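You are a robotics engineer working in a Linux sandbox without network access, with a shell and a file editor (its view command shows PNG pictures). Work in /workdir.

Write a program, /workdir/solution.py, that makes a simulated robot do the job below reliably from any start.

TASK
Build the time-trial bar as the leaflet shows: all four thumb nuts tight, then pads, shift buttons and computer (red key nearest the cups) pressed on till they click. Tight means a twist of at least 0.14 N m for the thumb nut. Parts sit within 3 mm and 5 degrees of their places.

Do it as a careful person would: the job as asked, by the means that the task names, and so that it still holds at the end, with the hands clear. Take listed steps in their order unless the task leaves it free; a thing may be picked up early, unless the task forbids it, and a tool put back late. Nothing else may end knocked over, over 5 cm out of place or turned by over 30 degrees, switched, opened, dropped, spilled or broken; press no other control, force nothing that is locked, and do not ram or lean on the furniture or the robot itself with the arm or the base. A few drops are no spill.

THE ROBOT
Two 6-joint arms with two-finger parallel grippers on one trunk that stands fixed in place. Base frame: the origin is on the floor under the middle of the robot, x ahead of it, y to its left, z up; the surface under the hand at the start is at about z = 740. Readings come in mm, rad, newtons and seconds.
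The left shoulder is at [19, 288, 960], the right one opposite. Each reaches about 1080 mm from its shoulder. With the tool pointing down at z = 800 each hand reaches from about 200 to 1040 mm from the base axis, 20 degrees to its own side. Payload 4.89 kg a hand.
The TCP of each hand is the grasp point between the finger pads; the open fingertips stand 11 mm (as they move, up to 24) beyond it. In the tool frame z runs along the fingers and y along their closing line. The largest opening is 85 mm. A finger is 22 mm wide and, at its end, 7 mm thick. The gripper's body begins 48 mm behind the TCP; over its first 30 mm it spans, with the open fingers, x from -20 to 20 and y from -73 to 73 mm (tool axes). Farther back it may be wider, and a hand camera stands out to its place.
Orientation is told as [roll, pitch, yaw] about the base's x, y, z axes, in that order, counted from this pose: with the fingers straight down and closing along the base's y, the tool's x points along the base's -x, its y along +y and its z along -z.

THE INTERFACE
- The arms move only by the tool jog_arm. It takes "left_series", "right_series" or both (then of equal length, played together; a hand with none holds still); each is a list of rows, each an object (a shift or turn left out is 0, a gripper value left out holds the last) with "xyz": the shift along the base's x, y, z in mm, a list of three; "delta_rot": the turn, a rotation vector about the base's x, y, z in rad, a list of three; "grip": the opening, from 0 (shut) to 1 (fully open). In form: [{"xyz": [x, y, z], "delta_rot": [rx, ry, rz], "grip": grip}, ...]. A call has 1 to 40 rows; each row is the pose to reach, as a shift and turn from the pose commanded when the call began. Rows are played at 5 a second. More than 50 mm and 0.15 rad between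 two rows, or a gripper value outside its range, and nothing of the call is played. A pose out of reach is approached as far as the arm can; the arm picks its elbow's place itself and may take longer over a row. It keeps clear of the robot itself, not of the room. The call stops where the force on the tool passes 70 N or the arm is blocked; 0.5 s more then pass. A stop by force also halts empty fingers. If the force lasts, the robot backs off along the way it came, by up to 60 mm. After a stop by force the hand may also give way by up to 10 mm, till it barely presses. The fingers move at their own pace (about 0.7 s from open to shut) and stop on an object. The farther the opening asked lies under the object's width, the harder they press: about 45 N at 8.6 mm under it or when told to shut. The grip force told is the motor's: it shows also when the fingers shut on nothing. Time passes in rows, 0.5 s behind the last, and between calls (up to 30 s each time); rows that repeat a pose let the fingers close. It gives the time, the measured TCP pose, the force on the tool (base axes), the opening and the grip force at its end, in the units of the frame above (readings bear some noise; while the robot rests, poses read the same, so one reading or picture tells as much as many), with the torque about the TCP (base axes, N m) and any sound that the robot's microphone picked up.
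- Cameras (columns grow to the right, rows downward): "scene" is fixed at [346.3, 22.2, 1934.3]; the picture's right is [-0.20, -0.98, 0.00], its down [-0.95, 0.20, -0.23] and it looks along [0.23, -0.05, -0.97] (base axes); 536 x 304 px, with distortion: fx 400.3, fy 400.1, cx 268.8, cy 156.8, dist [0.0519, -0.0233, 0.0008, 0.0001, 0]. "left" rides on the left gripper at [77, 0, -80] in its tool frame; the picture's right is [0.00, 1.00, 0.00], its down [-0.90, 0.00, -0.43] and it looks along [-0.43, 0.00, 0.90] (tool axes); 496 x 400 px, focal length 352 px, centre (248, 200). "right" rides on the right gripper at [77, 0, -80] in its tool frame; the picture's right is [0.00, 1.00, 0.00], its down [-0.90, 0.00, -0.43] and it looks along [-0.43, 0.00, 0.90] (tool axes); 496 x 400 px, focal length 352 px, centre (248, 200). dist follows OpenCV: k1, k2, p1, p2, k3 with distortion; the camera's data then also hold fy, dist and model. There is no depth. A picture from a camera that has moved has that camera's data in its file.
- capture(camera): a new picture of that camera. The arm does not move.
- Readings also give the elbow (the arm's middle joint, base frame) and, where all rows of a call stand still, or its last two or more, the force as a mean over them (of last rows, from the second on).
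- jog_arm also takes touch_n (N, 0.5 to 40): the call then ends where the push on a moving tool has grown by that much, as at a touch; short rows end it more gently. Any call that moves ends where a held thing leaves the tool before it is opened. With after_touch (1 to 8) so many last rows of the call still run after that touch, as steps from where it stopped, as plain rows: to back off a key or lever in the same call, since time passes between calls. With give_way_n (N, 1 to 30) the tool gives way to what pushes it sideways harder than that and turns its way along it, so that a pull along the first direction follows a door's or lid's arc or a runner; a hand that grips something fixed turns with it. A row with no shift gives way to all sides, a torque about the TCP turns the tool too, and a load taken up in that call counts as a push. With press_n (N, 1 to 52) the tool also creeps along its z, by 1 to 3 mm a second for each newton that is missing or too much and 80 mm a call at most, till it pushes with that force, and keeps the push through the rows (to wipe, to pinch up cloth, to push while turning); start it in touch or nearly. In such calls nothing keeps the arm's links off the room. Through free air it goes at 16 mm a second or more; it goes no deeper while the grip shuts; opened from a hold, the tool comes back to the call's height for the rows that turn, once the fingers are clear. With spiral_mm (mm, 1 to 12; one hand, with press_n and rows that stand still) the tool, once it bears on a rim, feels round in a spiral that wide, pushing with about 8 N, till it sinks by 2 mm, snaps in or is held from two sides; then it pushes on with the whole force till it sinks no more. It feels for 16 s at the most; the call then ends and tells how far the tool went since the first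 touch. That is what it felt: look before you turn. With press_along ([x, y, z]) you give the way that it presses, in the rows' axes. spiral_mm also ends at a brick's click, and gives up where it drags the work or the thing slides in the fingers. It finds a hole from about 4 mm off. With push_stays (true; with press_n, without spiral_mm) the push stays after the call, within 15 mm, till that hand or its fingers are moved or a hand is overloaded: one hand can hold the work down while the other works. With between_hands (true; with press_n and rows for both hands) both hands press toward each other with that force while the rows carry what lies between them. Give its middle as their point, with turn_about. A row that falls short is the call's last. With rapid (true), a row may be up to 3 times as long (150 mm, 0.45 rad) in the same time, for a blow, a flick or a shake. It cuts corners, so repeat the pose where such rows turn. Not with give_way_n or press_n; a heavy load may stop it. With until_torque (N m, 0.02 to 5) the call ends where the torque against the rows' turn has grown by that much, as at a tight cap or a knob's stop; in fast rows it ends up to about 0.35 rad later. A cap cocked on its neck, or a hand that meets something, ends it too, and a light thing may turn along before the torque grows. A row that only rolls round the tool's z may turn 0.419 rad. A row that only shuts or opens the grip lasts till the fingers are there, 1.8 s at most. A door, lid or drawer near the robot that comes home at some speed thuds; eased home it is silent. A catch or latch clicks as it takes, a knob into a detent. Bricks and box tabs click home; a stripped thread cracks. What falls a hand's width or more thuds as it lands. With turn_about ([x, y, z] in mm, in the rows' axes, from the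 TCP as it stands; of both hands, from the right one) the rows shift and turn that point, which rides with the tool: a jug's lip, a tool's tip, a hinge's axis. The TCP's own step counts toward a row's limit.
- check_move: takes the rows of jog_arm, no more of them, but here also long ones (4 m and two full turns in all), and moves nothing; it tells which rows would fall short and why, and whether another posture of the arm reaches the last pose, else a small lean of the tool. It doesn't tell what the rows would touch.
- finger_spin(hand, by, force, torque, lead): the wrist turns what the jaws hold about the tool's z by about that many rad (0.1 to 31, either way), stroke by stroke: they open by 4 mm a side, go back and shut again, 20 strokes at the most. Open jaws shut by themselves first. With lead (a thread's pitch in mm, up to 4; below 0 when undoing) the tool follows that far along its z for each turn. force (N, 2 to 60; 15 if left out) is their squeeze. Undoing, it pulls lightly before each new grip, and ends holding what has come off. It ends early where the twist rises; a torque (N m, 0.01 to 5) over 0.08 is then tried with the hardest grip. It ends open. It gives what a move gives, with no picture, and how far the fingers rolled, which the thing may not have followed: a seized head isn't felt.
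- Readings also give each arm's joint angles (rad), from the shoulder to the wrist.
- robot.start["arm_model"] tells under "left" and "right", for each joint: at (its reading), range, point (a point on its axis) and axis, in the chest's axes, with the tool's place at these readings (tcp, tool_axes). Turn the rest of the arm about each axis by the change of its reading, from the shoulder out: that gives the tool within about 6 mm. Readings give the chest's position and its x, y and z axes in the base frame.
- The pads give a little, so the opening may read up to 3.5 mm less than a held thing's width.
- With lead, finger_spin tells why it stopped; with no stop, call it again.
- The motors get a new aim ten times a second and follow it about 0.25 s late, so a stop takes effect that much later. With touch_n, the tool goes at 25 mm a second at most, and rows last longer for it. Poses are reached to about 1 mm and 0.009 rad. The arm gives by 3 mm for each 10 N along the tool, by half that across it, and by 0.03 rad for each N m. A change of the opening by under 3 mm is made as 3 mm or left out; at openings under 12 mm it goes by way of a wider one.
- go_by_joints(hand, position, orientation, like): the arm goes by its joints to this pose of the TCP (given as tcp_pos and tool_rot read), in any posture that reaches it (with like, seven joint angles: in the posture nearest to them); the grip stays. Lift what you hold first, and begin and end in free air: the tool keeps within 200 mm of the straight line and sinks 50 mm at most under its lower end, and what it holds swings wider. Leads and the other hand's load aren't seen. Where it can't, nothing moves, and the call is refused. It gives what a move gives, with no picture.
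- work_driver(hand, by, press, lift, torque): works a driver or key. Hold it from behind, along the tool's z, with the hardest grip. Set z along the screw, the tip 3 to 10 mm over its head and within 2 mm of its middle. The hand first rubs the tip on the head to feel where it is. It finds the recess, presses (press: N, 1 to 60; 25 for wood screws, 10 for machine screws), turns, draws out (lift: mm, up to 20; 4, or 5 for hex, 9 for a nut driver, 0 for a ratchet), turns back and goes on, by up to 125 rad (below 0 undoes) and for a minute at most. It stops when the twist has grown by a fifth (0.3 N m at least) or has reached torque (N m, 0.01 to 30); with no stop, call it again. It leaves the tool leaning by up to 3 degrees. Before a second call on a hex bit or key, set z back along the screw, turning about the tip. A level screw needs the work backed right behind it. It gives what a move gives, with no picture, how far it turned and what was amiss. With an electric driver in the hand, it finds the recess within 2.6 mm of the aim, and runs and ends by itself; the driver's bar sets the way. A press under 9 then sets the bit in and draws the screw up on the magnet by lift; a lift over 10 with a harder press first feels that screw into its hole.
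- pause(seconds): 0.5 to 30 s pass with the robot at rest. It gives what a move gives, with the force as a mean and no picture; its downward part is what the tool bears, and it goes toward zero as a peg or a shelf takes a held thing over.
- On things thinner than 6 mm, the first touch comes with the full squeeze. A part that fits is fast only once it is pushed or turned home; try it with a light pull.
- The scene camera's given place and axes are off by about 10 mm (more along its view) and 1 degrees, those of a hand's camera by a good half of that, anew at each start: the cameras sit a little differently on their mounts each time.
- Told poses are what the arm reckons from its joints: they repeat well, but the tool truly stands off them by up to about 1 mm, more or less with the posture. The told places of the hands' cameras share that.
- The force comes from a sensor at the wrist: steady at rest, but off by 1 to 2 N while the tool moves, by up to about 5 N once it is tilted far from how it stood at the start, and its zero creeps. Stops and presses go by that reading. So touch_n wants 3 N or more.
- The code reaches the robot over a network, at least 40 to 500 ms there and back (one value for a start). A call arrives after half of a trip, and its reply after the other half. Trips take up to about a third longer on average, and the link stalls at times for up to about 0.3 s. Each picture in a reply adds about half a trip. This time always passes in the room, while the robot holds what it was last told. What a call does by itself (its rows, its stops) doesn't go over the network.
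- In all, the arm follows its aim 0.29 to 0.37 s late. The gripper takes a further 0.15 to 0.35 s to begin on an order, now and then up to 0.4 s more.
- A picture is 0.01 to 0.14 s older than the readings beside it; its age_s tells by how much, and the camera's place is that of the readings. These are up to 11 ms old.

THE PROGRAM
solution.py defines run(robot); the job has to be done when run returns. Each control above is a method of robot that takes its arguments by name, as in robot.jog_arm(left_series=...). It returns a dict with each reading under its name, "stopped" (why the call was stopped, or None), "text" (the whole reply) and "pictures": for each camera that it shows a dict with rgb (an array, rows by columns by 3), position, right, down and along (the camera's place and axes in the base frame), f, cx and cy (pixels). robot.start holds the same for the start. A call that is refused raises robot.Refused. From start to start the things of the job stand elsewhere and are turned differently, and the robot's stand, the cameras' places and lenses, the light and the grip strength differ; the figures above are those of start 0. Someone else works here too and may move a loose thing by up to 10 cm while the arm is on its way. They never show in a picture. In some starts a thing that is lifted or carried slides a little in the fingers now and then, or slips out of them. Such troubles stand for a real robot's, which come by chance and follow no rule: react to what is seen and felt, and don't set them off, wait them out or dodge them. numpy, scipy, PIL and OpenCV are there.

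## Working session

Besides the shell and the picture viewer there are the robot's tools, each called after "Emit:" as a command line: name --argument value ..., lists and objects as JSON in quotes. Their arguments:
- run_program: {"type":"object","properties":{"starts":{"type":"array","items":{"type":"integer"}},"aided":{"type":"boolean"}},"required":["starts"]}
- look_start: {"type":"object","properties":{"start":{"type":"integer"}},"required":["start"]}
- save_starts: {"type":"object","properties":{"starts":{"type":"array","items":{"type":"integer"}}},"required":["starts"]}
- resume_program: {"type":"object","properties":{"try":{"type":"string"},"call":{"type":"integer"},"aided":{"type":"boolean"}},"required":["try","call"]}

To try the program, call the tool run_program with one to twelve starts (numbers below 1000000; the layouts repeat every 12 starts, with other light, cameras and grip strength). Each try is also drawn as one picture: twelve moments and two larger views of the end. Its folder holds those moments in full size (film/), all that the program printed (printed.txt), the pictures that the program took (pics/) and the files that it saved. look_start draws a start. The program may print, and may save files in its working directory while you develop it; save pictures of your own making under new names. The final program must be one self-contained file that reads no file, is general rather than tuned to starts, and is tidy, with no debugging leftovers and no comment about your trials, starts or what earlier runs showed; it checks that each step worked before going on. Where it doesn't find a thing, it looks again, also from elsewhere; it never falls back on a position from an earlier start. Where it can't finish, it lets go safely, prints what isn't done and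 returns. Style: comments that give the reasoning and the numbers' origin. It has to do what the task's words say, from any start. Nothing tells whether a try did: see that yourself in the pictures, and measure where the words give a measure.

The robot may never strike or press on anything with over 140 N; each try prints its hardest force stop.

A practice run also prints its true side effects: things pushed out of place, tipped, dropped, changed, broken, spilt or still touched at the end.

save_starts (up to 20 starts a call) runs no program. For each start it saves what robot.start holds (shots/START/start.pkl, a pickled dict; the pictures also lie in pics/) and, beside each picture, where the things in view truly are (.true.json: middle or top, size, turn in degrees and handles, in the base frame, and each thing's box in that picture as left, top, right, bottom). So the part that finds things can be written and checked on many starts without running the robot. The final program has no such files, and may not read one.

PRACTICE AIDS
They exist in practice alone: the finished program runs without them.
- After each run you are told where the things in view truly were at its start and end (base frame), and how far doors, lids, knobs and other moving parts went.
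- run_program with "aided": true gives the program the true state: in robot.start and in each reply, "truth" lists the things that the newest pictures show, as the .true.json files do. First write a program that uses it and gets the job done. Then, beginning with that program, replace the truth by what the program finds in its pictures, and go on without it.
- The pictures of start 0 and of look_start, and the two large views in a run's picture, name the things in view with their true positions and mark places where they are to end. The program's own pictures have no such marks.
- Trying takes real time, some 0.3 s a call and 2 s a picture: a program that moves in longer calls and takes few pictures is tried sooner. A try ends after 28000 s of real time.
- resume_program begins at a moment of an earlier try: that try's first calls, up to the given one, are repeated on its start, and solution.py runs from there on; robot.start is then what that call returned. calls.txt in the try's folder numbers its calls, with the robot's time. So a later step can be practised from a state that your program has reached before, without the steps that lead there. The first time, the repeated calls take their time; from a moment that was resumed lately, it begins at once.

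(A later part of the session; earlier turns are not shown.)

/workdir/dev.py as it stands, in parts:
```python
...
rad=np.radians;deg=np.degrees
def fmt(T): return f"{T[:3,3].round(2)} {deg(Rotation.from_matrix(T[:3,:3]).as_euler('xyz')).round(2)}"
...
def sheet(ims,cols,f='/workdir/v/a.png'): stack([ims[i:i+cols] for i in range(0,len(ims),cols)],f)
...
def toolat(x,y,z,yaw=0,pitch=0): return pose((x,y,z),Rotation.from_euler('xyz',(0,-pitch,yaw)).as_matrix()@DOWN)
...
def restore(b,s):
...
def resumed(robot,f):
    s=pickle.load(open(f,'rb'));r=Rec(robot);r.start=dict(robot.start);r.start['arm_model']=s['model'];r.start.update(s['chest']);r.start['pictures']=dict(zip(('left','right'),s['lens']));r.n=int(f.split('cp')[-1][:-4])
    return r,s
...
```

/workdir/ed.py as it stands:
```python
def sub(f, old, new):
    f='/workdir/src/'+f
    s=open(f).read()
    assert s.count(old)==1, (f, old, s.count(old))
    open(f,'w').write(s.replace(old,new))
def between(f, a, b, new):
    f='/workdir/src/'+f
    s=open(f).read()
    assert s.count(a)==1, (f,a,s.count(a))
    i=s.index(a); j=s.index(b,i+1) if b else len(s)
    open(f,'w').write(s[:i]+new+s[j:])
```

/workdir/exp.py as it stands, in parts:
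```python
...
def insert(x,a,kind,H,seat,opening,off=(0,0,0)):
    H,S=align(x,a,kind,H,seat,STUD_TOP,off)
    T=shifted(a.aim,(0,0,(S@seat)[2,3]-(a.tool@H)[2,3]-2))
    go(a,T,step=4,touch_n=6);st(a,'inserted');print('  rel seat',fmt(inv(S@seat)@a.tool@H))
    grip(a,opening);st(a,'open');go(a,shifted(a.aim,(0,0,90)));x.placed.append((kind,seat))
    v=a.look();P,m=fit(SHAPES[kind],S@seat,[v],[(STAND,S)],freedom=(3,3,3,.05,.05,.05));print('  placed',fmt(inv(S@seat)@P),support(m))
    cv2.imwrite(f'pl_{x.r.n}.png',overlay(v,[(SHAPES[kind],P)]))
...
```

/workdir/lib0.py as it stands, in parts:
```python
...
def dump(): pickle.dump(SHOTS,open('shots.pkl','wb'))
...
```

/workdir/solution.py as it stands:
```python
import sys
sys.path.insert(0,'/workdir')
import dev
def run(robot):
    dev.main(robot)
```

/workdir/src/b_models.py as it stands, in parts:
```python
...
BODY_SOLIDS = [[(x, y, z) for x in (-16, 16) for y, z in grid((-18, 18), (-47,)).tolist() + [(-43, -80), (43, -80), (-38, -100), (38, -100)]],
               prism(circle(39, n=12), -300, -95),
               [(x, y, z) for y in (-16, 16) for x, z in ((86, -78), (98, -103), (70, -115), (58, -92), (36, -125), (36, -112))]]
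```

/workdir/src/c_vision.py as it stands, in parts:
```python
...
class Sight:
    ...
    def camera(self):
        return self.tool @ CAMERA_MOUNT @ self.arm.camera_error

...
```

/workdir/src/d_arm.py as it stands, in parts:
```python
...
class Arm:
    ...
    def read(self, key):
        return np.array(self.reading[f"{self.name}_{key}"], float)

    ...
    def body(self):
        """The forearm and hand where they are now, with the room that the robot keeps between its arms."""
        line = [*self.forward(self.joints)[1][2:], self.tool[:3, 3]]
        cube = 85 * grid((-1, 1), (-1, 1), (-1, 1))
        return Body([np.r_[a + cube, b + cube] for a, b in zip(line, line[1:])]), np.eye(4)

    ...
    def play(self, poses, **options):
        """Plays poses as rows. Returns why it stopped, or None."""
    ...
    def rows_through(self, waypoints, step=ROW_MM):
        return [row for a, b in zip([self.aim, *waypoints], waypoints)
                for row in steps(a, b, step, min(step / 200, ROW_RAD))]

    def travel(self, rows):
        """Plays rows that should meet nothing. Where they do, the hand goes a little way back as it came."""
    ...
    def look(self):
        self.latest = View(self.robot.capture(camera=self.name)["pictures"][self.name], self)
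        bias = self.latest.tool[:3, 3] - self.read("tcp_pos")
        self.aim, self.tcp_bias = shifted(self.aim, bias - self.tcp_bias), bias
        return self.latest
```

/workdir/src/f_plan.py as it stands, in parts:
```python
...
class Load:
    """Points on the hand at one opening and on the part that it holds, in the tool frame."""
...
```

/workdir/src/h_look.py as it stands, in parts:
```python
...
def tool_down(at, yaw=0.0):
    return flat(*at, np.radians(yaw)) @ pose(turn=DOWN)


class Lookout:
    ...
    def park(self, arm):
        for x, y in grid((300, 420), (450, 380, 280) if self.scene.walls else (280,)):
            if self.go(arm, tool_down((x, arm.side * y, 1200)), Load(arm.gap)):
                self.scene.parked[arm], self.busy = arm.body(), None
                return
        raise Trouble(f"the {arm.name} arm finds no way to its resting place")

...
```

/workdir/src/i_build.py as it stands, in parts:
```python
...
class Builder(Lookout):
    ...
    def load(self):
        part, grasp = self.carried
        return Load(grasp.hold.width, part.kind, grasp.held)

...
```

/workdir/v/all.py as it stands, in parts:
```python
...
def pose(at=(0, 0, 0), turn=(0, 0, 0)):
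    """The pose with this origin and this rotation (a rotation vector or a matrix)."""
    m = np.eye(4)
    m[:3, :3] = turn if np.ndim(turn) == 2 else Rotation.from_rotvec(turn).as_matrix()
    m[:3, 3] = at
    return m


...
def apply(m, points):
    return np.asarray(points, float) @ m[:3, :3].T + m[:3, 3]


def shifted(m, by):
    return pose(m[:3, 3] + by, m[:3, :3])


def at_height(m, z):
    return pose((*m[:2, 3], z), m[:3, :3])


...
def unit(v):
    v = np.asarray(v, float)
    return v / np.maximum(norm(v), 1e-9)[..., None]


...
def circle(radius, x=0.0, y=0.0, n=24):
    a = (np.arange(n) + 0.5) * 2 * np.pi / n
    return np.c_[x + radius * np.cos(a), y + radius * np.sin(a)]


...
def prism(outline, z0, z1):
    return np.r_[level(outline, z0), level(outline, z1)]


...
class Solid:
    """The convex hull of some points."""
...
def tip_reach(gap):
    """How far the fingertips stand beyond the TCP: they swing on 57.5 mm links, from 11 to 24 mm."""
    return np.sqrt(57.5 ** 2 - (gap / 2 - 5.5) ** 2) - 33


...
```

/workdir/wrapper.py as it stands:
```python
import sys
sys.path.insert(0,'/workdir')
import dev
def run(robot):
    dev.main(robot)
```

```bash
cd /workdir && sed -n '512,530p' runs/030_start65/calls.txt | cut -c1-330; echo; sed -n '558,574p' runs/030_start63/calls.txt | cut -c1-330;  grep -v -E "rss|UNREACH|line up|held|seated|lowered|let go|spin|press|felt" runs/030_start63/log.txt | cut -c1-170 | sed -n 111,150p
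```

```text
512 1177.2 s jog_arm
513 1177.3 s capture
514 1177.5 s check_move
515 1179.0 s jog_arm
516 1181.4 s jog_arm
517 1183.0 s jog_arm
518 1183.1 s check_move
519 1185.4 s jog_arm
520 1187.0 s jog_arm
521 1187.2 s check_move
522 1189.5 s jog_arm
523 1191.5 s jog_arm
524 1191.6 s capture
525 1191.9 s check_move
526 1194.0 s jog_arm
527 1194.2 s capture
528 1194.4 s check_move
529 1197.3 s jog_arm
530 1198.5 s check_move

558 1377.2 s jog_arm
559 1377.2 s capture
560 1377.4 s check_move
561 1379.2 s jog_arm
562 1380.2 s jog_arm
563 1381.7 s jog_arm
564 1381.8 s check_move
565 1384.2 s jog_arm
566 1385.8 s jog_arm
567 1386.0 s check_move
568 1387.1 s jog_arm
569 1388.9 s jog_arm
570 1389.0 s capture
571 1389.2 s check_move
572 1391.6 s jog_arm
573 1391.7 s capture
574 1391.8 s check_move
[575 1395s]   detour 3
[580 1408s]   inspect thumb nut 0.99 [ 0.23 -0.3  -0.53] [ 0.01 -0.02 -0.35]
[580 1408s]   take thumb nut right hold[0, 0, 7] tilt 0.02 room 7.59 1
[591 1421s]   inspect thumb nut 0.97 [ 0.73  0.47 -0.34] [0.01 0.   6.9 ]
[594 1424s]   inspect shift button 1.00 [-0.   -0.49  0.1 ] [  0.01  -0.03 -11.75]
[594 1424s]   TROUBLE the right hand met something on its way in [359.47 -70.6  858.72] [-179.94    0.01 -179.78] 85.00 [-0.5  0.4 -0.5]
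[598 1431s]   detour 3
[602 1443s]   inspect thumb nut 1.00 [-0.87  0.26 -0.32] [ 0.01 -0.02 -5.2 ]
[602 1443s]   take thumb nut left hold[0, 0, 7] tilt 0.02 room 7.59 1
[613 1455s]   inspect thumb nut 0.94 [ 0.63  0.44 -0.26] [-0.  -0.   1.3]
[616 1458s]   inspect shift button 1.00 [0.11 0.31 0.18] [ 0.   -0.01 -4.44]
[616 1458s]   TROUBLE the left hand met something on its way in [359.82 -71.3  858.39] [-179.94   -0.23  179.97] 85.00 [1.  0.  0.4]
[618 1461s]   detour 3
[624 1482s]   inspect thumb nut 1.00 [ 0.03 -0.56 -0.28] [ 0.   -0.02 -2.86]
[624 1482s]   take thumb nut right hold[0, 0, 7] tilt 0.02 room 7.59 1
[635 1495s]   inspect thumb nut 0.94 [ 0.56  0.31 -0.2 ] [ 0.01 -0.   -1.75]
[638 1498s]   inspect shift button 1.00 [ 0.03 -0.43  0.18] [ 0.01 -0.03  9.76]
[638 1498s]   TROUBLE the right hand met something on its way in [360.22 -71.46 859.68] [-179.69   -0.17 -179.86] 85.00 [-0.1  0.5 -0.8]
[643 1504s]   inspect thumb nut 1.00 [-0.1   0.07 -0.17] [-0.   -0.   -0.05]
[643 1504s]   take thumb nut right hold[0, 0, 7] tilt 0.00 room 7.28 1
[654 1518s]   inspect thumb nut 0.97 [ 0.09  0.19 -0.22] [0.01 0.   6.95]
[657 1520s]   inspect shift button 0.99 [-0.21  0.23  0.11] [ 0.01 -0.04  0.68]
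[657 1520s]   TROUBLE the right hand met something on its way in [360.06 -72.07 859.72] [-179.98   -0.21  179.98] 85.00 [-0.2  0.  -0.3]
[661 1528s]   detour 4
[665 1540s]   inspect thumb nut 1.00 [-0.8  -0.24 -0.15] [ 0.01 -0.01  6.37]
[665 1540s]   take thumb nut left hold[0, 0, 7] tilt 0.02 room 7.34 1
[676 1554s]   inspect thumb nut 0.94 [ 0.97  0.26 -0.08] [-0.   -0.01 -4.99]
[679 1557s]   inspect shift button 1.00 [-0.27  0.38  0.13] [ 0.01 -0.01  2.74]
[679 1557s]   TROUBLE the left hand met something on its way in [360.21 -70.49 858.87] [-179.83   -0.17 -179.75] 85.00 [ 0.9  0.3 -0.4]
[681 1560s]   detour 3
[687 1581s]   inspect thumb nut 0.99 [-0.71 -0.43 -0.03] [ 0.01 -0.    8.77]
[689 1584s] set aside thumb nut [504.81 -93.2  735.57] [  0.05  -0.11 -18.69] 3 True
[692 1587s]   inspect thumb nut 0.97 [ 0.89  0.84 -0.29] [-0.    0.02  2.36]
[692 1587s]   take thumb nut right hold[0, 0, 7] tilt 11.98 room 7.58 1
[699 1597s]   gripped 19.60 43.2 [-0.2 -0.4  0.3] [-0.03 -0.19 -0.12] [-0.02 -0.22 -0.02]
[704 1607s]   set down [452.78 -79.97 735.48] [  0.11   0.03 -29.98]
[709 1616s]   detour 2
[713 1626s]   inspect thumb nut 0.95 [-2.75 -1.12 -0.61] [  0.01  -0.01 -10.39]
[713 1626s]   take thumb nut left hold[0, 0, 7] tilt 0.02 room 7.59 1
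[720 1636s]   gripped 19.90 44.2 [-1.4  0.2  1.1] [-0.01 -0.13 -0.25] [ 0.12 -0.15 -0.17]
```

View /workdir/runs/030_start65/k0513_inspect.jpg

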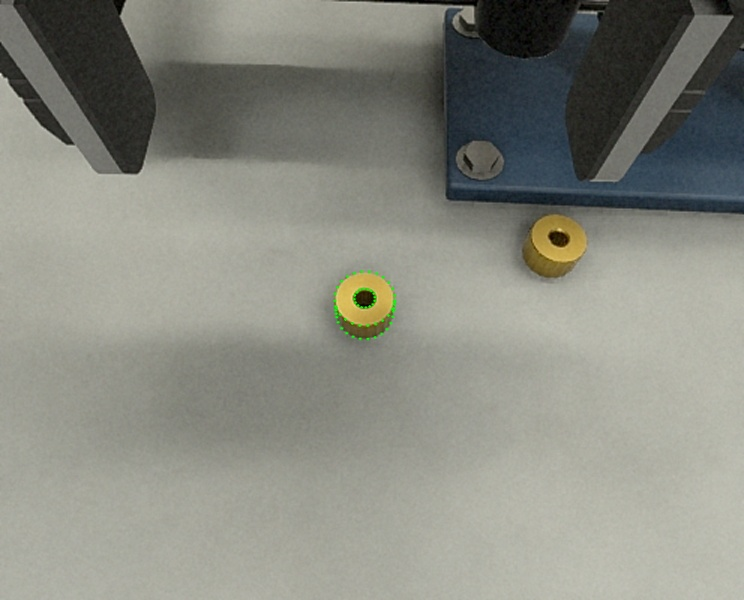

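```bash
cd /workdir && cat ed.py && grep -n -B8 -A3 "didn't shut" runs/030_start65/log.txt | cut -c1-200; grep -n -B6 -A3 "didn't shut" runs/030_start66/log.txt | cut -c1-200; grep -h "gripped" runs/030_start*/log.txt | awk '$4>19 && $4<20.5' | cut -c1-120
cat > exp_t.py <<'E'
import sys; sys.path.insert(0,'/workdir')
from dev import *
import dev
def run(robot):
    r,s=resumed(robot,'/workdir/runs/030_start65/cp505.pkl');b=Builder(r);restore(b,s)
    for arm in b.arms:
      for gap in (34,20,0):
        tool=tool_down((560,30,790))
        b.go(arm,tool,Load(gap));arm.travel([tool@pose((3,3,0),(0,0,.03))]+[tool]*3)
        free=arm.read('force');z0=740+tip_reach(gap)
        arm.travel([at_height(tool,z0+6)])
        out=[]
        for dz in (5,4,3,2,1,0,-1):
            arm.travel([at_height(tool,z0+dz)]*3);out.append((round(arm.tool[2,3]-z0,1),round((arm.read('force')-free)[2],1)))
            if out[-1][1]>10: break
        print(arm.name,gap,arm.gap,out)
        arm.travel(arm.rows_through([tool],8))
E
cp exp_t.py solution.py
```

```text
def sub(f, old, new):
    f='/workdir/src/'+f
    s=open(f).read()
    assert s.count(old)==1, (f, old, s.count(old))
    open(f,'w').write(s.replace(old,new))
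def between(f, a, b, new):
    f='/workdir/src/'+f
    s=open(f).read()
    assert s.count(a)==1, (f,a,s.count(a))
    i=s.index(a); j=s.index(b,i+1) if b else len(s)
    open(f,'w').write(s[:i]+new+s[j:])
173-[447 922s]   spin 36.62 160.53 the twist at the wrist rose to the torque asked for 
174-[447 922s]   let go [-0.37 -0.49 -1.82] [  -0.21   -0.93 -101.16]
175-[450 925s]   seated 1.00 [-0.24 -1.08 -1.99] [ 0.68 -0.29  0.03]
176-[450 925s] STEP thumb nut [-22. -55. 134.]
177-[450 925s]   rss 368
178-[458 938s]   inspect thumb nut 1.00 [ 0.57 -0.39 -0.81] [-0.   -0.02  3.74]
179-[458 938s]   take thumb nut right hold[0, 0, 7] tilt 0.02 room 7.59 1
180-[465 948s]   gripped 0.00 41.4 [0.3 0.1 0.2] [-0.51  0.   -0.21] [-0.01  0.13 -0.08]
181:[467 952s]   TROUBLE the fingers didn't shut on the thumb nut [ 664.48 -334.79  836.85] [-179.89   -0.11 -177.08] 34.00 [0.1 0.1 0.3]
182-[473 960s]   inspect thumb nut 0.00 [-1.35 -0.54  0.  ] [ 0.   -0.    0.15]
183-[473 960s]   found thumb nut 0.40 [ 612.81 -367.74  739.2 ] [ -0.02  -0.02 -11.79]
184-[473 960s]   MOVED thumb nut 1.00 [-52.98 -30.57  -0.73] [ -0.04  -0.01 -19.33]
134-[363 574s]   seated 0.98 [-0.76 -0.24  3.76] [0.91 2.21 0.21]
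135-[363 574s] STEP cup [  0.  55. 130.]
136-[363 574s]   rss 359
137-[369 583s]   inspect cup 0.97 [ 0.26  0.1  -0.37] [-0.06  0.02 -0.02]
138-[369 583s]   take cup right hold[0.0, 39.0, 15.0] tilt 14.53 room 6.23 1
139-[376 594s]   gripped 0.00 45.4 [ 1.5  0.2 -0.5] [ 0.01 -0.43  0.44] [-0.04 -0.28  0.14]
140:[378 598s]   TROUBLE the fingers didn't shut on the cup [ 626.54 -379.42  842.72] [-165.5     0.29  -98.24] 16.80 [-0.5 -0.5 -1.9]
141-[384 607s]   inspect cup 0.03 [4.97 2.26 0.15] [ 0.    0.01 -3.53]
142-[384 607s]   found cup 0.39 [ 767.07 -369.7   740.1 ] [ 0.06 -0.1  78.29]
143-[384 607s]   MOVED cup 0.73 [ 29.22 -76.09   0.03] [ 0.22 -0.16 -3.64]
[461 761s]   gripped 19.60 43.7 [ 0.3 -0.5  0.1] [ 0.32 -0.38 -0.01] [-0.11 -0.1  -0.12]
[496 964s]   gripped 19.90 44.1 [-0.3 -0.7  0.1] [ 0.28  0.12 -0.45] [ 0.12 -0.1   0.07]
[528 1170s]   gripped 19.60 44.0 [-0.1  0.5 -0.1] [-0.25  0.09 -0.07] [-0.   -0.1   0.08]
[699 1597s]   gripped 19.60 43.2 [-0.2 -0.4  0.3] [-0.03 -0.19 -0.12] [-0.02 -0.22 -0.02]
[720 1636s]   gripped 19.90 44.2 [-1.4  0.2  1.1] [-0.01 -0.13 -0.25] [ 0.12 -0.15 -0.17]
[432 746s]   gripped 19.60 57.1 [0.3 0.6 1.1] [-0.1  -0.11 -0.45] [-0.11 -0.01  0.05]
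[485 977s]   gripped 19.90 56.6 [ 0.5 -0.5 -0.1] [-0.31 -0.21  0.18] [0.01 0.02 0.14]
[477 753s]   gripped 19.60 56.9 [-0.4 -0.8  0.9] [ 0.04  0.23 -0.06] [0.18 0.02 0.22]
[507 943s]   gripped 20.00 55.9 [-0.4 -0.4  0.1] [-0.29 -0.28 -0.04] [0.18 0.14 0.06]
[541 1155s]   gripped 19.60 56.7 [-0.1 -0.3  1.1] [-0.33  0.28 -0.02] [0.12 0.16 0.27]
[560 1187s]   gripped 20.00 56.9 [-0.1 -0.2 -0.3] [-0.42  0.16  0.02] [-0.01  0.02  0.13]
[589 1382s]   gripped 20.00 56.3 [0.  0.2 0.4] [-0.16 -0.22  0.21] [-0.07 -0.08  0.14]
[608 1413s]   gripped 20.00 56.5 [ 0.7  0.5 -0.5] [-0.29  0.25 -0.43] [-0.24 -0.27  0.15]
[384 625s]   gripped 20.10 44.3 [0.3 0.1 1.1] [ 0.33 -0.28 -0.06] [0.07 0.25 0.08]
[413 822s]   gripped 19.70 45.0 [0.1 0.  0.2] [-0.1   0.23  0.19] [-0.17  0.02 -0.02]
[450 1036s]   gripped 19.70 44.8 [-0.1  0.   0. ] [-0.08  0.16  0.43] [-0.29 -0.08  0.24]
[469 1067s]   gripped 19.70 44.5 [-0.2 -0.3  0.8] [-0.32  0.38 -0.32] [ 0.23  0.25 -0.02]
[499 1263s]   gripped 19.70 44.4 [-0.6 -0.4  0.3] [-0.26 -0.44 -0.16] [ 0.03  0.11 -0.09]
[518 1294s]   gripped 19.70 44.7 [ 0.6 -0.5  0.8] [-0.31  0.1  -0.15] [-0.29 -0.04 -0.09]
```

Emit:
resume_program --try "030_start65" --call 505

```text
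start 65: the program ran to its end; ended at 1277 s after 82 calls; force stops 0; side effects: none; picture: runs/031_start65/film.png
truly, at the start (base frame, mm): tall red riser middle [867.0, 447.0, 750.0], turned -139.0 degrees; tall red riser middle [536.0, -319.0, 750.0], turned -150.0 degrees; short silver riser middle [835.0, 93.0, 745.0], turned -12.0 degrees; short silver riser middle [1031.0, -415.0, 745.0], turned -21.0 degrees; blue bridge middle [880.0, -83.0, 746.0], turned 95.0 degrees; bar extension middle [650.0, 156.0, 782.0], turned 97.0 degrees; bar extension middle [819.0, -276.0, 782.0], turned -77.0 degrees; white arm cup middle [615.0, 287.0, 750.0], turned 69.0 degrees; white arm cup middle [582.0, -145.0, 750.0], turned 116.0 degrees; thumb nut middle [796.0, 318.0, 746.0], turned -84.0 degrees; thumb nut middle [652.0, 63.0, 746.0], turned -91.0 degrees; grey arm pad middle [897.0, 239.0, 750.0], turned 161.0 degrees; orange shift button middle [1083.0, 238.0, 752.0], turned -133.0 degrees; thumb nut middle [679.0, -3.0, 746.0], turned 92.0 degrees; thumb nut middle [664.0, -336.0, 746.0], turned -5.0 degrees; grey arm pad middle [812.0, -419.0, 750.0], turned -67.0 degrees
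truly, at the end (base frame, mm): tall red riser middle [750.0, -90.0, 830.0], turned 90.0 degrees; short silver riser middle [750.0, 19.0, 845.0], turned -90.0 degrees; blue bridge middle [783.0, -35.0, 856.0], turned -90.0 degrees; bar extension middle [814.0, 20.0, 900.0], turned -90.0 degrees; bar extension middle [814.0, -90.0, 900.0], turned -90.0 degrees; white arm cup middle [751.0, 20.0, 880.0], turned 90.0 degrees; white arm cup middle [750.0, -91.0, 880.0], turned 90.0 degrees; thumb nut middle [728.0, 20.0, 880.0], turned -42.0 degrees; thumb nut middle [652.0, 63.0, 746.0], turned -91.0 degrees; grey arm pad middle [897.0, 239.0, 750.0], turned 161.0 degrees; orange shift button middle [1083.0, 238.0, 752.0], turned -133.0 degrees; thumb nut middle [679.0, -3.0, 746.0], turned 92.0 degrees; thumb nut middle [728.0, -90.0, 880.0], turned -6.0 degrees; grey arm pad middle [812.0, -419.0, 750.0], turned -67.0 degrees; orange shift button middle [684.0, -139.0, 752.0], turned 143.0 degrees; bike computer middle [704.0, -405.0, 749.0], turned -52.0 degrees
left 34 34.4 [(np.float64(5.0), np.float64(-0.2)), (np.float64(3.9), np.float64(0.0)), (np.float64(2.6), np.float64(0.3)), (np.float64(1.8), np.float64(0.4)), (np.float64(0.7), np.float64(0.6)), (np.float64(0.6), np.float64(3.0)), (np.float64(0.6), np.float64(6.0))]
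left 20 20.4 [(np.float64(4.8), np.float64(0.2)), (np.float64(3.8), np.float64(0.4)), (np.float64(3.7), np.float64(0.4)), (np.float64(1.9), np.float64(0.1)), (np.float64(1.1), np.float64(-0.1)), (np.float64(0.8), np.float64(2.3)), (np.float64(0.8), np.float64(3.3))]
left 0 0.0 [(np.float64(5.0), np.float64(0.6)), (np.float64(4.0), np.float64(0.8)), (np.float64(3.1), np.float64(0.9)), (np.float64(2.0), np.float64(0.9)), (np.float64(0.9), np.float64(0.4)), (np.float64(0.5), np.float64(2.3)), (np.float64(0.5), np.float64(5.6))]
right 34 34.4 [(np.float64(4.9), np.float64(0.1)), (np.float64(4.0), np.float64(-0.1)), (np.float64(3.0), np.float64(0.2)), (np.float64(2.0), np.float64(0.5)), (np.float64(0.9), np.float64(0.3)), (np.float64(-0.1), np.float64(0.6)), (np.float64(-0.2), np.float64(2.9))]
right 20 20.4 [(np.float64(4.7), np.float64(0.2)), (np.float64(3.9), np.float64(0.7)), (np.float64(2.9), np.float64(0.3)), (np.float64(1.9), np.float64(0.6)), (np.float64(1.0), np.float64(0.6)), (np.float64(0.0), np.float64(0.5)), (np.float64(0.0), np.float64(2.7))]
right 0 0.0 [(np.float64(4.8), np.float64(0.6)), (np.float64(3.9), np.float64(0.6)), (np.float64(2.7), np.float64(0.5)), (np.float64(1.8), np.float64(0.3)), (np.float64(0.7), np.float64(0.3)), (np.float64(-0.3), np.float64(0.6)), (np.float64(-0.3), np.float64(3.0))]
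```

```bash
cd /workdir && cat > exp_t.py <<'E'
import sys; sys.path.insert(0,'/workdir')
from dev import *
import dev
def run(robot):
    r,s=resumed(robot,'/workdir/runs/030_start65/cp505.pkl');b=Builder(r);restore(b,s)
    arm=b.arms[0];print('stand',fmt(arm.stand))
    for x,y in ((652,63),(652,20)):
        tool=tool_down((x,y,835))
        b.go(arm,tool,Load(34),2);arm.travel([tool@pose((3,3,0),(0,0,.03))]+[tool]*3)
        free=arm.read('force');ft=arm.read('ft_torque')
        print(arm.play(arm.rows_through([at_height(tool,772)],5),touch_n=6))
        print(fmt(arm.tool),arm.read('force')-free,arm.read('ft_torque')-ft)
        arm.play([shifted(arm.aim,(0,0,-2))]*4)
        print(fmt(arm.tool),arm.read('force')-free,arm.read('ft_torque')-ft)
        if y==63:
            p=robot.capture(camera='scene')['pictures']['scene'];cv2.imwrite('sc.png',cv2.resize(np.asarray(p['rgb'])[:,:,::-1],None,fx=2,fy=2))
            o=b.arms[1];eye=np.array([680,-300,900.]);z=unit(np.array([690,63,870])-eye);xx=unit(np.cross((0,0,1),z));R=np.c_[xx*-1,np.cross(z,-xx),z]
            T=pose(eye,R)@inv(CAMERA_MOUNT)
            b.busy=None;b.scene.parked[arm]=arm.body()
            for yaw,pitch in ((90,50),(90,40),(70,50)):
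                ok=b.go(o,toolat(660,-260,900,rad(yaw),rad(pitch)))
                if ok: cv2.imwrite('side.png',cv2.resize(o.look().rgb[::-1,::-1,::-1],None,fx=2,fy=2));break
            print(ok);b.park(o);b.busy=arm
        arm.travel(arm.rows_through([tool],8))
E
cp exp_t.py solution.py
```

```text
(no output)
```

Emit:
resume_program --try "030_start65" --call 505

```text
start 65: the program ran to its end; ended at 1202 s after 22 calls; force stops 0; side effects: none; picture: runs/032_start65/film.png
truly, at the start (base frame, mm): tall red riser middle [867.0, 447.0, 750.0], turned -139.0 degrees; tall red riser middle [536.0, -319.0, 750.0], turned -150.0 degrees; short silver riser middle [835.0, 93.0, 745.0], turned -12.0 degrees; short silver riser middle [1031.0, -415.0, 745.0], turned -21.0 degrees; blue bridge middle [880.0, -83.0, 746.0], turned 95.0 degrees; bar extension middle [650.0, 156.0, 782.0], turned 97.0 degrees; bar extension middle [819.0, -276.0, 782.0], turned -77.0 degrees; white arm cup middle [615.0, 287.0, 750.0], turned 69.0 degrees; white arm cup middle [582.0, -145.0, 750.0], turned 116.0 degrees; thumb nut middle [796.0, 318.0, 746.0], turned -84.0 degrees; thumb nut middle [652.0, 63.0, 746.0], turned -91.0 degrees; grey arm pad middle [897.0, 239.0, 750.0], turned 161.0 degrees; orange shift button middle [1083.0, 238.0, 752.0], turned -133.0 degrees; thumb nut middle [679.0, -3.0, 746.0], turned 92.0 degrees; thumb nut middle [664.0, -336.0, 746.0], turned -5.0 degrees; grey arm pad middle [812.0, -419.0, 750.0], turned -67.0 degrees
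truly, at the end (base frame, mm): tall red riser middle [751.0, 20.0, 830.0], turned -90.0 degrees; short silver riser middle [750.0, 19.0, 845.0], turned -90.0 degrees; blue bridge middle [783.0, -35.0, 856.0], turned -90.0 degrees; bar extension middle [814.0, 20.0, 900.0], turned -90.0 degrees; bar extension middle [814.0, -90.0, 900.0], turned -90.0 degrees; white arm cup middle [751.0, 20.0, 880.0], turned 90.0 degrees; white arm cup middle [750.0, -91.0, 880.0], turned 90.0 degrees; thumb nut middle [728.0, 20.0, 880.0], turned -42.0 degrees; thumb nut middle [652.0, 63.0, 746.0], turned -91.0 degrees; grey arm pad middle [897.0, 239.0, 750.0], turned 161.0 degrees; orange shift button middle [1083.0, 238.0, 752.0], turned -133.0 degrees; thumb nut middle [679.0, -3.0, 746.0], turned 92.0 degrees; grey arm pad middle [812.0, -419.0, 750.0], turned -67.0 degrees; orange shift button middle [684.0, -139.0, 752.0], turned 143.0 degrees; bike computer middle [704.0, -405.0, 749.0], turned -52.0 degrees; time-trial bar leaflet middle [1085.0, -70.0, 873.0], turned -90.0 degrees
stand [749.89 -34.05 739.9 ] [ 0.06 -0.09 -0.03]
stopped in row 8 (left hand): the force on the tool changed by as much as was asked; the commanded pose now lies on the row's line, as far along as the tool got
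[652.5   63.13 806.1 ] [-179.77    0.11  179.89] [-0.1 -0.3  0. ] [ 0.03  0.   -0.01]
[652.6   63.23 804.6 ] [-179.77    0.11  179.89] [-0.1  0.5 -0.1] [-0.06 -0.03  0.01]
True
stopped in row 12 (left hand): the force on the tool changed by as much as was asked; the commanded pose now lies on the row's line, as far along as the tool got
[651.9   20.13 787.4 ] [ 179.66    0.11 -179.77] [-0.8  0.1  1.5] [ 0.01 -0.13  0.03]
[652.3   19.93 787.3 ] [ 179.66    0.23 -179.77] [ 0.  -0.2  3.9] [ 0.   -0.18  0.02]
```

View /workdir/runs/032_start65/side.png

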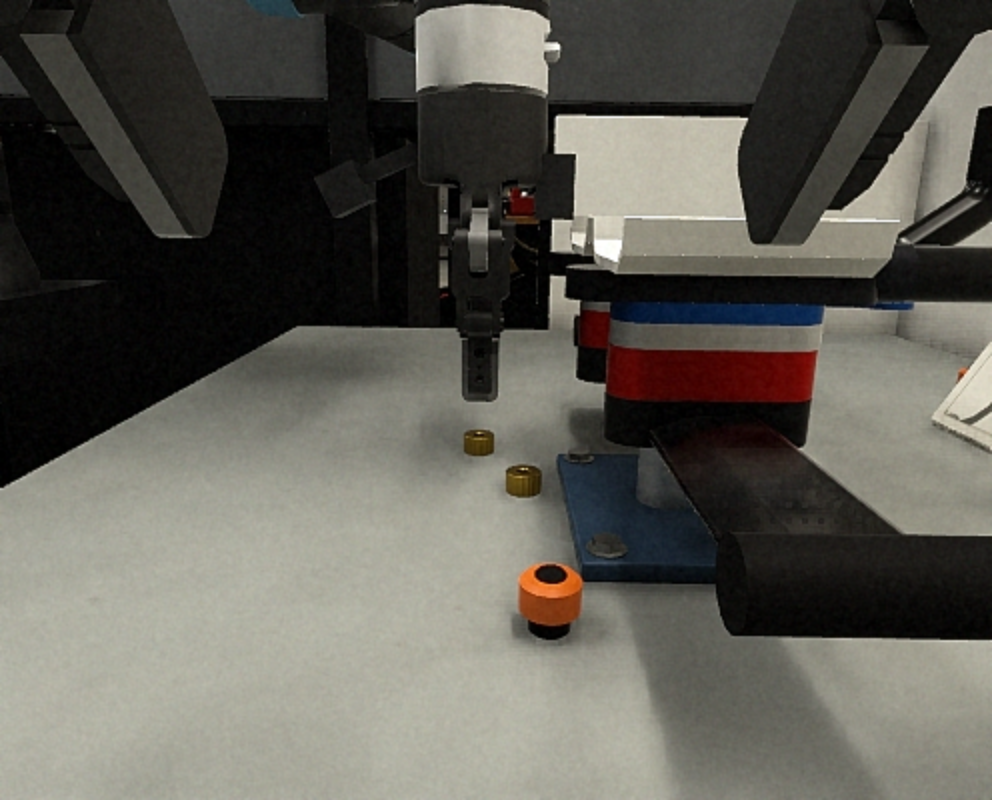

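```bash
cd /workdir && python - <<'E'
from ed import *
sub('b_models.py',"""               prism(circle(39, n=12), -300, -95),
""","""               prism(circle(39, n=12), -300, -95), box((-54, -30), (-15, 15), (-122, -84)),
""")
E
cat > exp_t.py <<'E'
import sys; sys.path.insert(0,'/workdir')
from dev import *
import dev
def run(robot):
    r,s=resumed(robot,'/workdir/runs/030_start65/cp505.pkl');b=Builder(r);restore(b,s)
    arm,o=b.arms;b.go(arm,tool_down((520,60,900)),Load(34));b.busy=None;b.scene.parked[arm]=arm.body()
    ok=False
    for z,pitch in ((960,62),(940,60),(980,55)):
        ok=ok or b.go(o,toolat(520,-230,z,rad(90),rad(pitch)))
    print(ok);out=[]
    for yaw in (0,-45,-90,-135,45,90):
        arm.travel(arm.rows_through([tool_down((520,60,900),0),tool_down((520,60,900),yaw)]))
        v=o.look();out.append((v.camera,v.focal,v.centre,v.rgb,arm.tool))
    pickle.dump(out,open('hand.pkl','wb'))
E
cp exp_t.py solution.py
```

```text
(no output)
```

Emit:
resume_program --try "030_start65" --call 505

```text
start 65: the program ran to its end; ended at 1207 s after 20 calls; force stops 0; side effects: none; picture: runs/033_start65/film.png
truly, at the start (base frame, mm): tall red riser middle [867.0, 447.0, 750.0], turned -139.0 degrees; tall red riser middle [536.0, -319.0, 750.0], turned -150.0 degrees; short silver riser middle [835.0, 93.0, 745.0], turned -12.0 degrees; short silver riser middle [1031.0, -415.0, 745.0], turned -21.0 degrees; blue bridge middle [880.0, -83.0, 746.0], turned 95.0 degrees; bar extension middle [650.0, 156.0, 782.0], turned 97.0 degrees; bar extension middle [819.0, -276.0, 782.0], turned -77.0 degrees; white arm cup middle [615.0, 287.0, 750.0], turned 69.0 degrees; white arm cup middle [582.0, -145.0, 750.0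], turned 116.0 degrees; thumb nut middle [796.0, 318.0, 746.0], turned -84.0 degrees; thumb nut middle [652.0, 63.0, 746.0], turned -91.0 degrees; grey arm pad middle [897.0, 239.0, 750.0], turned 161.0 degrees; orange shift button middle [1083.0, 238.0, 752.0], turned -133.0 degrees; thumb nut middle [679.0, -3.0, 746.0], turned 92.0 degrees; thumb nut middle [664.0, -336.0, 746.0], turned -5.0 degrees; grey arm pad middle [812.0, -419.0, 750.0], turned -67.0 degrees
truly, at the end (base frame, mm): tall red riser middle [751.0, 20.0, 830.0], turned -90.0 degrees; short silver riser middle [750.0, 19.0, 845.0], turned -90.0 degrees; blue bridge middle [783.0, -35.0, 856.0], turned -90.0 degrees; bar extension middle [814.0, 20.0, 900.0], turned -90.0 degrees; bar extension middle [814.0, -90.0, 900.0], turned -90.0 degrees; white arm cup middle [751.0, 20.0, 880.0], turned 90.0 degrees; white arm cup middle [750.0, -91.0, 880.0], turned 90.0 degrees; thumb nut middle [728.0, 20.0, 880.0], turned -42.0 degrees; thumb nut middle [652.0, 63.0, 746.0], turned -91.0 degrees; grey arm pad middle [897.0, 239.0, 750.0], turned 161.0 degrees; orange shift button middle [1083.0, 238.0, 752.0], turned -133.0 degrees; thumb nut middle [679.0, -3.0, 746.0], turned 92.0 degrees; thumb nut middle [728.0, -90.0, 880.0], turned -6.0 degrees; grey arm pad middle [812.0, -419.0, 750.0], turned -67.0 degrees; orange shift button middle [684.0, -139.0, 752.0], turned 143.0 degrees; bike computer middle [704.0, -405.0, 749.0], turned -52.0 degrees
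True
```

```bash
cd /workdir && cp wrapper.py solution.py && cat > t62.py <<'E'
from dev import *
H=pickle.load(open('runs/033_start65/hand.pkl','rb'));ims=[]
for cam,f,c,rgb,tool in H:
    im=cv2.resize((255*(rgb[:,:,::-1]/255.)**.45).astype(np.uint8),None,fx=2.4,fy=2.4,interpolation=cv2.INTER_CUBIC);al=[]
    for k,s in enumerate(BODY_SOLIDS):
        q=apply(inv(cam)@tool,Solid(s).corners);uv=(f*q[:,:2]/q[:,2:]+c+.5)*2.4-.5
        cv2.polylines(im,[cv2.convexHull(uv.round().astype(np.int32))],True,(0,255,0) if k==2 else (0,160,255),1)
    q=apply(inv(cam)@tool,[(0,0,-110)])[0];u,v=((f*q[:2]/q[2]+c)*2.4).astype(int)
    ims.append(np.ascontiguousarray(im[max(0,v-190):v+230,max(0,u-200):u+200][::-1,::-1]))
sheet(ims,3)
E
python t62.py
```

```text
(no output)
```

View /workdir/v/a.png

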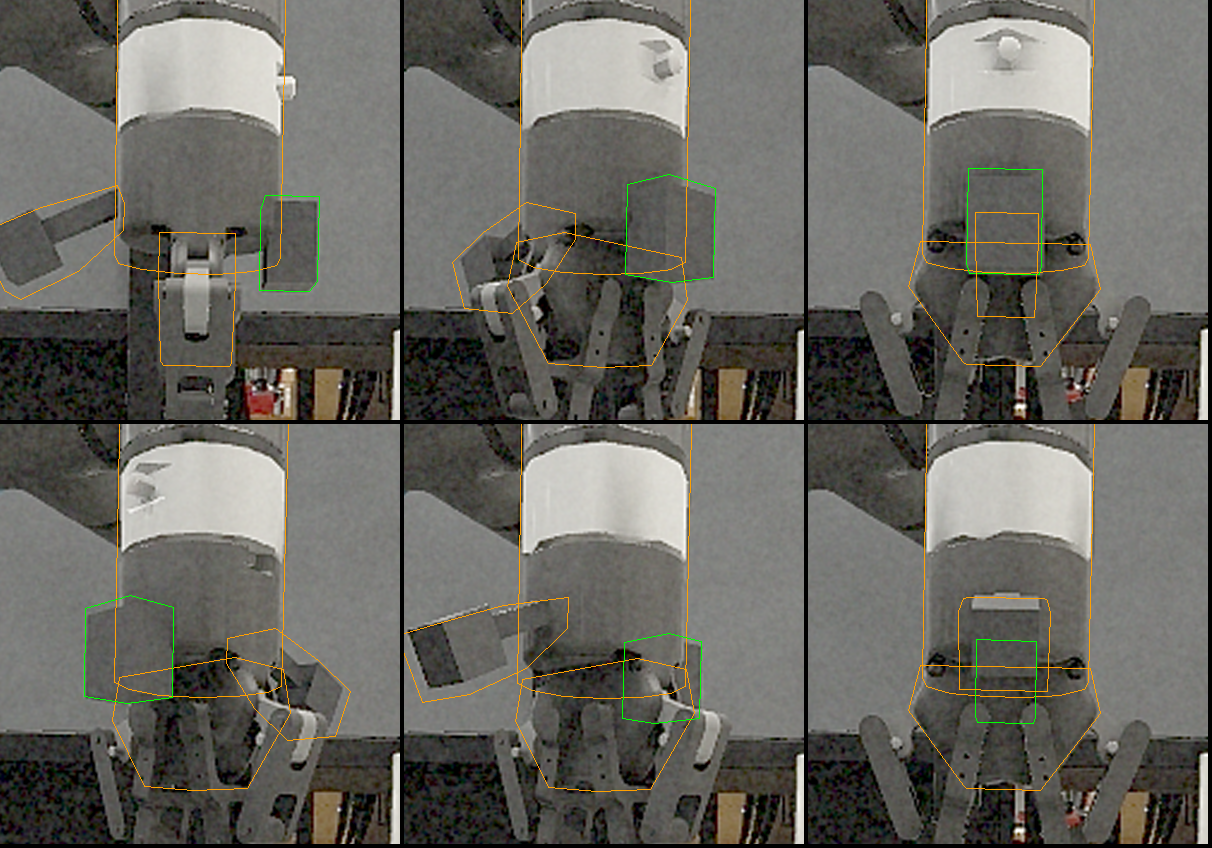

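```bash
cd /workdir && python - <<'E'
from ed import *
between('b_models.py',"BODY_SOLIDS = ",None,'''BODY_SOLIDS = [
    # The palm, the round housing up to the wrist, the cable box and plug on its back, the camera.
    np.r_[box((-16, 16), (-18, 18), (-47,)), box((-16, 16), (-43, 43), (-80,)), box((-16, 16), (-38, 38), (-100,))],
    prism(circle(39, n=12), -300, -95),
    np.r_[box((-54, -30), (-15, 15), (-122, -84)), box((-47, -30), (-6, 6), (-175,))],
    [(x, y, z) for y in (-16, 16) for x, z in ((86, -78), (98, -103), (70, -115), (58, -92), (36, -125), (36, -112))]]
''')
E
awk '/STEP shift/{n++} n>=1' runs/030_start63/log.txt | grep -v -E "rss|line up|lowered|press" | cut -c1-160 | head -40
cat > t63.py <<'E'
from dev import *
import dry,sys
print(open('dry.py').read())
E
cat dry.py; cat sv.py | head -60
```

```text
[804 1903s] STEP shift button [172.  55. 197.]
[808 1909s]   detour 3
[813 1924s]   inspect shift button 0.99 [0.41 0.19 0.07] [-0.   -0.01  1.05]
[813 1924s]   take shift button left hold[0, 0, 15] tilt 0.02 room 7.50 1
[820 1934s]   gripped 22.80 43.6 [-0.4 -0.1  0.7] [-0.06  0.04  0.33] [ 0.13  0.12 -0.24]
[824 1940s]   held 0.91 [-0.05 -0.08 -0.01] [ 0.02 -0.37 -0.  ]
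[830 1946s]   held 0.91 [-0.38 -0.06 -0.02] [0.02 0.2  0.  ]
[833 1948s]   held 0.91 [-0.2  -0.1   0.01] [-0.08 -0.18  0.  ]
[839 1954s]   held 0.91 [-0.26 -0.04 -0.01] [ 0.09 -0.03  0.  ]
[844 1964s]   let go [0.08 0.05 1.07] [-0.   -0.42 -0.11]
[851 1972s]   seated 0.96 [0.13 0.15 0.91] [0.01 0.02 0.01]
[851 1972s] STEP shift button [172. -55. 197.]
[851 1972s] set aside shift button [724.66 226.39 762.26] [-179.99    0.    166.88] 3 False
[851 1972s] set aside shift button [724.66 226.39 762.26] [-179.99    0.    166.88] 3 True
[855 1982s]   inspect shift button 0.50 [ 0.08  2.84 -0.32] [  0.01   0.   -27.58]
[858 1986s]   inspect shift button 0.47 [ 0.05  0.35 -0.13] [-0.   -0.03  3.39]
[866 1994s]   found shift button 0.33 [726.49 225.84 761.84] [179.99   0.   179.72]
[869 1997s]   confirm shift button 0.55 [726.27 227.59 761.99] [179.98   0.02 175.27]
[869 1997s] set aside shift button [726.27 227.59 761.99] [179.98   0.02 175.27] 3 False
[869 1997s] set aside shift button [726.27 227.59 761.99] [179.98   0.02 175.27] 3 False
[869 1997s] drag shift button [726.27 227.59 761.99] [179.98   0.02 175.27] left [726.27 227.6  789.22] [180.   0. 180.] [-25.  -0.  -0.]
[872 2008s]   inspect shift button 0.47 [ 0.62 -1.39 -0.08] [ 0.02 -0.01  5.15]
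[872 2008s]   found shift button 0.35 [724.03 227.24 740.18] [-0.02 -0.01  8.77]
[875 2012s]   inspect shift button 0.53 [ 0.48 -1.32 -0.29] [ 0.01 -0.03 22.99]
[875 2012s]   found shift button 0.23 [735.72 238.48 752.03] [ -10.21   89.99 -140.56]
[883 2028s]   dragged [-0.08  0.12  6.59] [-0.11  0.11  0.11] [-0.2 -0.3  0.1] None
[886 2034s] set aside shift button [700.68 226.31 762.28] [179.99   0.03 152.28] 3 False
[886 2034s] set aside shift button [700.68 226.31 762.28] [179.99   0.03 152.28] 3 True
[890 2046s]   inspect shift button 0.00 [ 1.26  0.98 -0.  ] [-0.   -0.    0.77]
[890 2046s]   found shift button 0.48 [716.27 227.77 751.77] [ 5.97 89.99 63.35]
[890 2046s]   MOVED shift button 1.00 [-13.13   8.53  10.35] [-84.86 -89.97  -0.24]
[892 2050s] set aside shift button [716.28 227.76 751.93] [ 5.3  89.99 62.68] 3 False
[892 2050s] set aside shift button [716.28 227.76 751.93] [ 5.3  89.99 62.68] 3 True
[895 2055s]   inspect shift button 0.95 [ 0.08 -0.15  0.27] [-0.04 -0.02  0.  ]
[895 2055s]   take shift button left hold[0, 0, 15] tilt 0.02 room 7.50 1
[902 2064s]   gripped 22.80 43.8 [ 0.  -0.1 -0.4] [ 0.33  0.32 -0.58] [-0.11  0.02  0.24]
[907 2075s]   set down [722.59 250.   744.79] [-0.1  40.37 -0.15]
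[917 2088s]   found shift button 0.21 [731.03 249.46 751.8 ] [ 0.7  89.99 -2.52]
[920 2091s]   confirm shift button 0.95 [731.02 249.55 751.86] [ 3.5  89.99  0.03]
[920 2091s] set aside shift button [731.02 249.55 751.86] [ 3.5  89.99  0.03] 3 True
# kinematic dry run with routes, from the first checkpoint of a run
from sv import *
import dev,sys
WORLDS={0:('024_start24',64),1:('024_start25',66),2:('024_start38',67),3:('024_start27',65),4:('024_start40',62),5:('025_start29',67),6:('025_start30',63),7:('025_start31',64),8:('024_start32',65),9:('024_start45',62),10:('024_start46',62),11:('025_start35',79)}
def setarm(arm,T,gap=None,near=None):
    q=arm.solve(T,near);r=dict(arm.reading);j=np.array(r[arm.name+'_joint angles'],float)
    assert q is not None,fmt(T)
    j[arm.turning]=q;r[arm.name+'_joint angles']=j;r[arm.name+'_tcp_pos']=T[:3,3];r[arm.name+'_tool_rot']=Rotation.from_matrix(T[:3,:3]@DOWN).as_euler('xyz');r['stopped']=None
    if gap is not None: r[arm.name+'_finger_gap']=gap
    arm.reading=r;arm.aim=T;arm.tcp_bias=np.zeros(3)
def kinematic(b,verbose=False):
    st=dict(rows=0,detours=0,none=0);b.st=st
    def note(*a):
        if 'detour' in a[0]: st['detours']+=1;st['none']+=a[1] is None
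        if verbose or 'TROUBLE' in a[0] or 'drag' in a[0]: print('   ',*map(dev._f,a),flush=True)
    dev.note=note;dev.checkpoint=lambda b:None;dev.keep=lambda *a:None
    for arm in b.arms:
        def play(poses,arm=arm,**o):
            for p in poses: setarm(arm,p,None,arm.joints)
            st['rows']+=len(poses)
        def grip(g,arm=arm): arm.reading=dict(arm.reading);arm.reading[arm.name+'_finger_gap']=g or b.width
        arm.play=play;arm.grip=grip;arm.reaches=lambda r:True;arm.look=lambda arm=arm:Sight(arm,arm.tool,arm.gap);arm.relax=lambda f:None
        setarm(arm,tool_down((300,280*arm.side,1200)),85)
    b.busy=None;b.width=0
    for arm in b.arms: b.park(arm)
    def inspect(arm,part,first=None):
        if not b.look_at(b.arms[::arm.side],part.kind.shape,part.pose,part,220,[],first): raise Trouble('no look')
        return True
    take=b.take
    def take2(p,g):
        b.width=g.hold.width
        if g.room<4 or len(g.way_out)>1 or not g.hold.seats or tilt_of(g.held)<2.8 or g.arm is not b.arms_for(p.middle)[0]: print(f'[{p.kind.name} {g.arm.name} {np.round(g.hold.centre).tolist()} t{180-deg(tilt_of(p.pose@inv(g.held))):.0f} r{g.room:.1f}]',end='',flush=True)
        return take(p,g)
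    def put_on(seat,turned):
        p,g=b.carried;b.carry(g.arm.stand@at_height(turned,p.kind.hover)@inv(g.held));g.arm.play([g.arm.stand@turned@inv(g.held)]);b.let_go(0);b.draw_back(g.arm);p.seat=seat;print('.',end='',flush=True)
    def set_down(spots):
        p,g=b.carried;T=b.spot_for(g.arm,p,spots,g.hold,g.held)
        if T is None: raise Trouble('no spot')
        b.carry(shifted(T,(0,0,50)));g.arm.play([T]);p,w=b.let_go(0);p.pose=w;b.draw_back(g.arm);print('>',end='',flush=True)
    b.inspect,b.take,b.put_on,b.set_down=inspect,take2,put_on,set_down;b.survey=lambda:None
    return b
if __name__=='__main__':
  for n in map(int,sys.argv[1:]):
    b=kinematic(runworld(*WORLDS[n]));t0=time.time();print('==',n,'missing',len(b.scene.missing()),'park',b.arms[0].aim[:3,3],b.scene.high,flush=True)
    v=b.inner_views();print(len(v),len(b.outer_views()),b.st,end=' ')
    try: b.build();b.withdraw()
    except Trouble as e: print('FAIL',e)
    print('   t',round(time.time()-t0),b.st,flush=True)
from dev import *
import json
def load(n,run='012'):
    d=pickle.load(open(f'/workdir/runs/{run}_start{n}/shots.pkl','rb'))
    arms={'left':FakeArm(),'right':FakeArm()}
    vs=[]
    for h,t,p in d['shots']:
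        v=View(p,arms[h]);v.tag=(h,t);vs.append(v)
    return arms,vs
def truth(n):
    out=[]
    for c in ('scene','left','right'):
        for t in json.load(open(f'/workdir/shots/{n}/pics/000_{c}.true.json'))['things']:
            if not any(u['centre']==t['centre'] for u in out): out.append(t)
    return out
def silhouette(v,things):
    m=np.zeros(v.rgb.shape[:2],np.uint8)
    for sh,T in things:
        for s in sh.solids:
            q=apply(inv(v.camera)@T,s.corners)
            if (q[:,2]>3).sum()<3: continue
            uv=v.focal*q[:,:2]/np.maximum(q[:,2:],3)+v.centre
            cv2.fillConvexPoly(m,cv2.convexHull(uv.round().astype(np.int32)),1)
    return m
def mosaic(vs,h=0,cell=2.,x0=150,x1=1250,y0=-950,y1=750):
    X,Y=np.meshgrid(np.arange(x1,x0,-cell),np.arange(y1,y0,-cell),indexing='ij');P=np.dstack([X,Y,np.full_like(X,740+h)])
    L=[]
    for v in vs:
        uv=v.project(P);m=cv2.dilate(silhouette(v,[v.fingers]),np.ones((9,9)))
        uvf=np.clip(uv,-5,5000).astype(np.float32)
        ok=cv2.remap(1-m,uvf[...,0],uvf[...,1],cv2.INTER_NEAREST)>0
        im=v.sample(v.rgb,uv).astype(np.float32);im[~ok]=np.nan;L.append(im)
    import warnings;warnings.simplefilter('ignore')
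    return np.nan_to_num(np.nanmedian(L,0)).astype(np.uint8)[:,:,::-1].copy()
def runview(run,name,arm,gap=85):
    d=json.load(open(f'/workdir/runs/{run}/pics/{name}.json'));d['rgb']=cv2.imread(f'/workdir/runs/{run}/pics/{name}.png')[:,:,::-1].copy()
    arm.reading=dict(arm.reading);arm.reading[arm.name+'_finger_gap']=gap
    return View(d,arm)
def runworld(run,cp):
    s=pickle.load(open(f'/workdir/runs/{run}/cp{cp}.pkl','rb'));n=int(run.split('start')[1])%12
    class R: start=pickle.load(open(f'/workdir/shots/{n}/start.pkl','rb'))
    R.start['arm_model']=s['model'];R.start.update(s['chest']);R.start['pictures']=dict(zip(('left','right'),s['lens']))
    b=Builder(R);restore(b,s);return b
def picmap(run):
    "call number -> picture name"
    calls=[int(l.split()[0]) for l in open(f'/workdir/runs/{run}/calls.txt') if 'capture' in l]
    names=sorted({os.path.basename(f)[:-5] for f in glob.glob(f'/workdir/runs/{run}/pics/*.json') if not os.path.basename(f).startswith('000')},key=lambda x:int(x.split('_')[0]))
    return dict(zip(calls,names))
```

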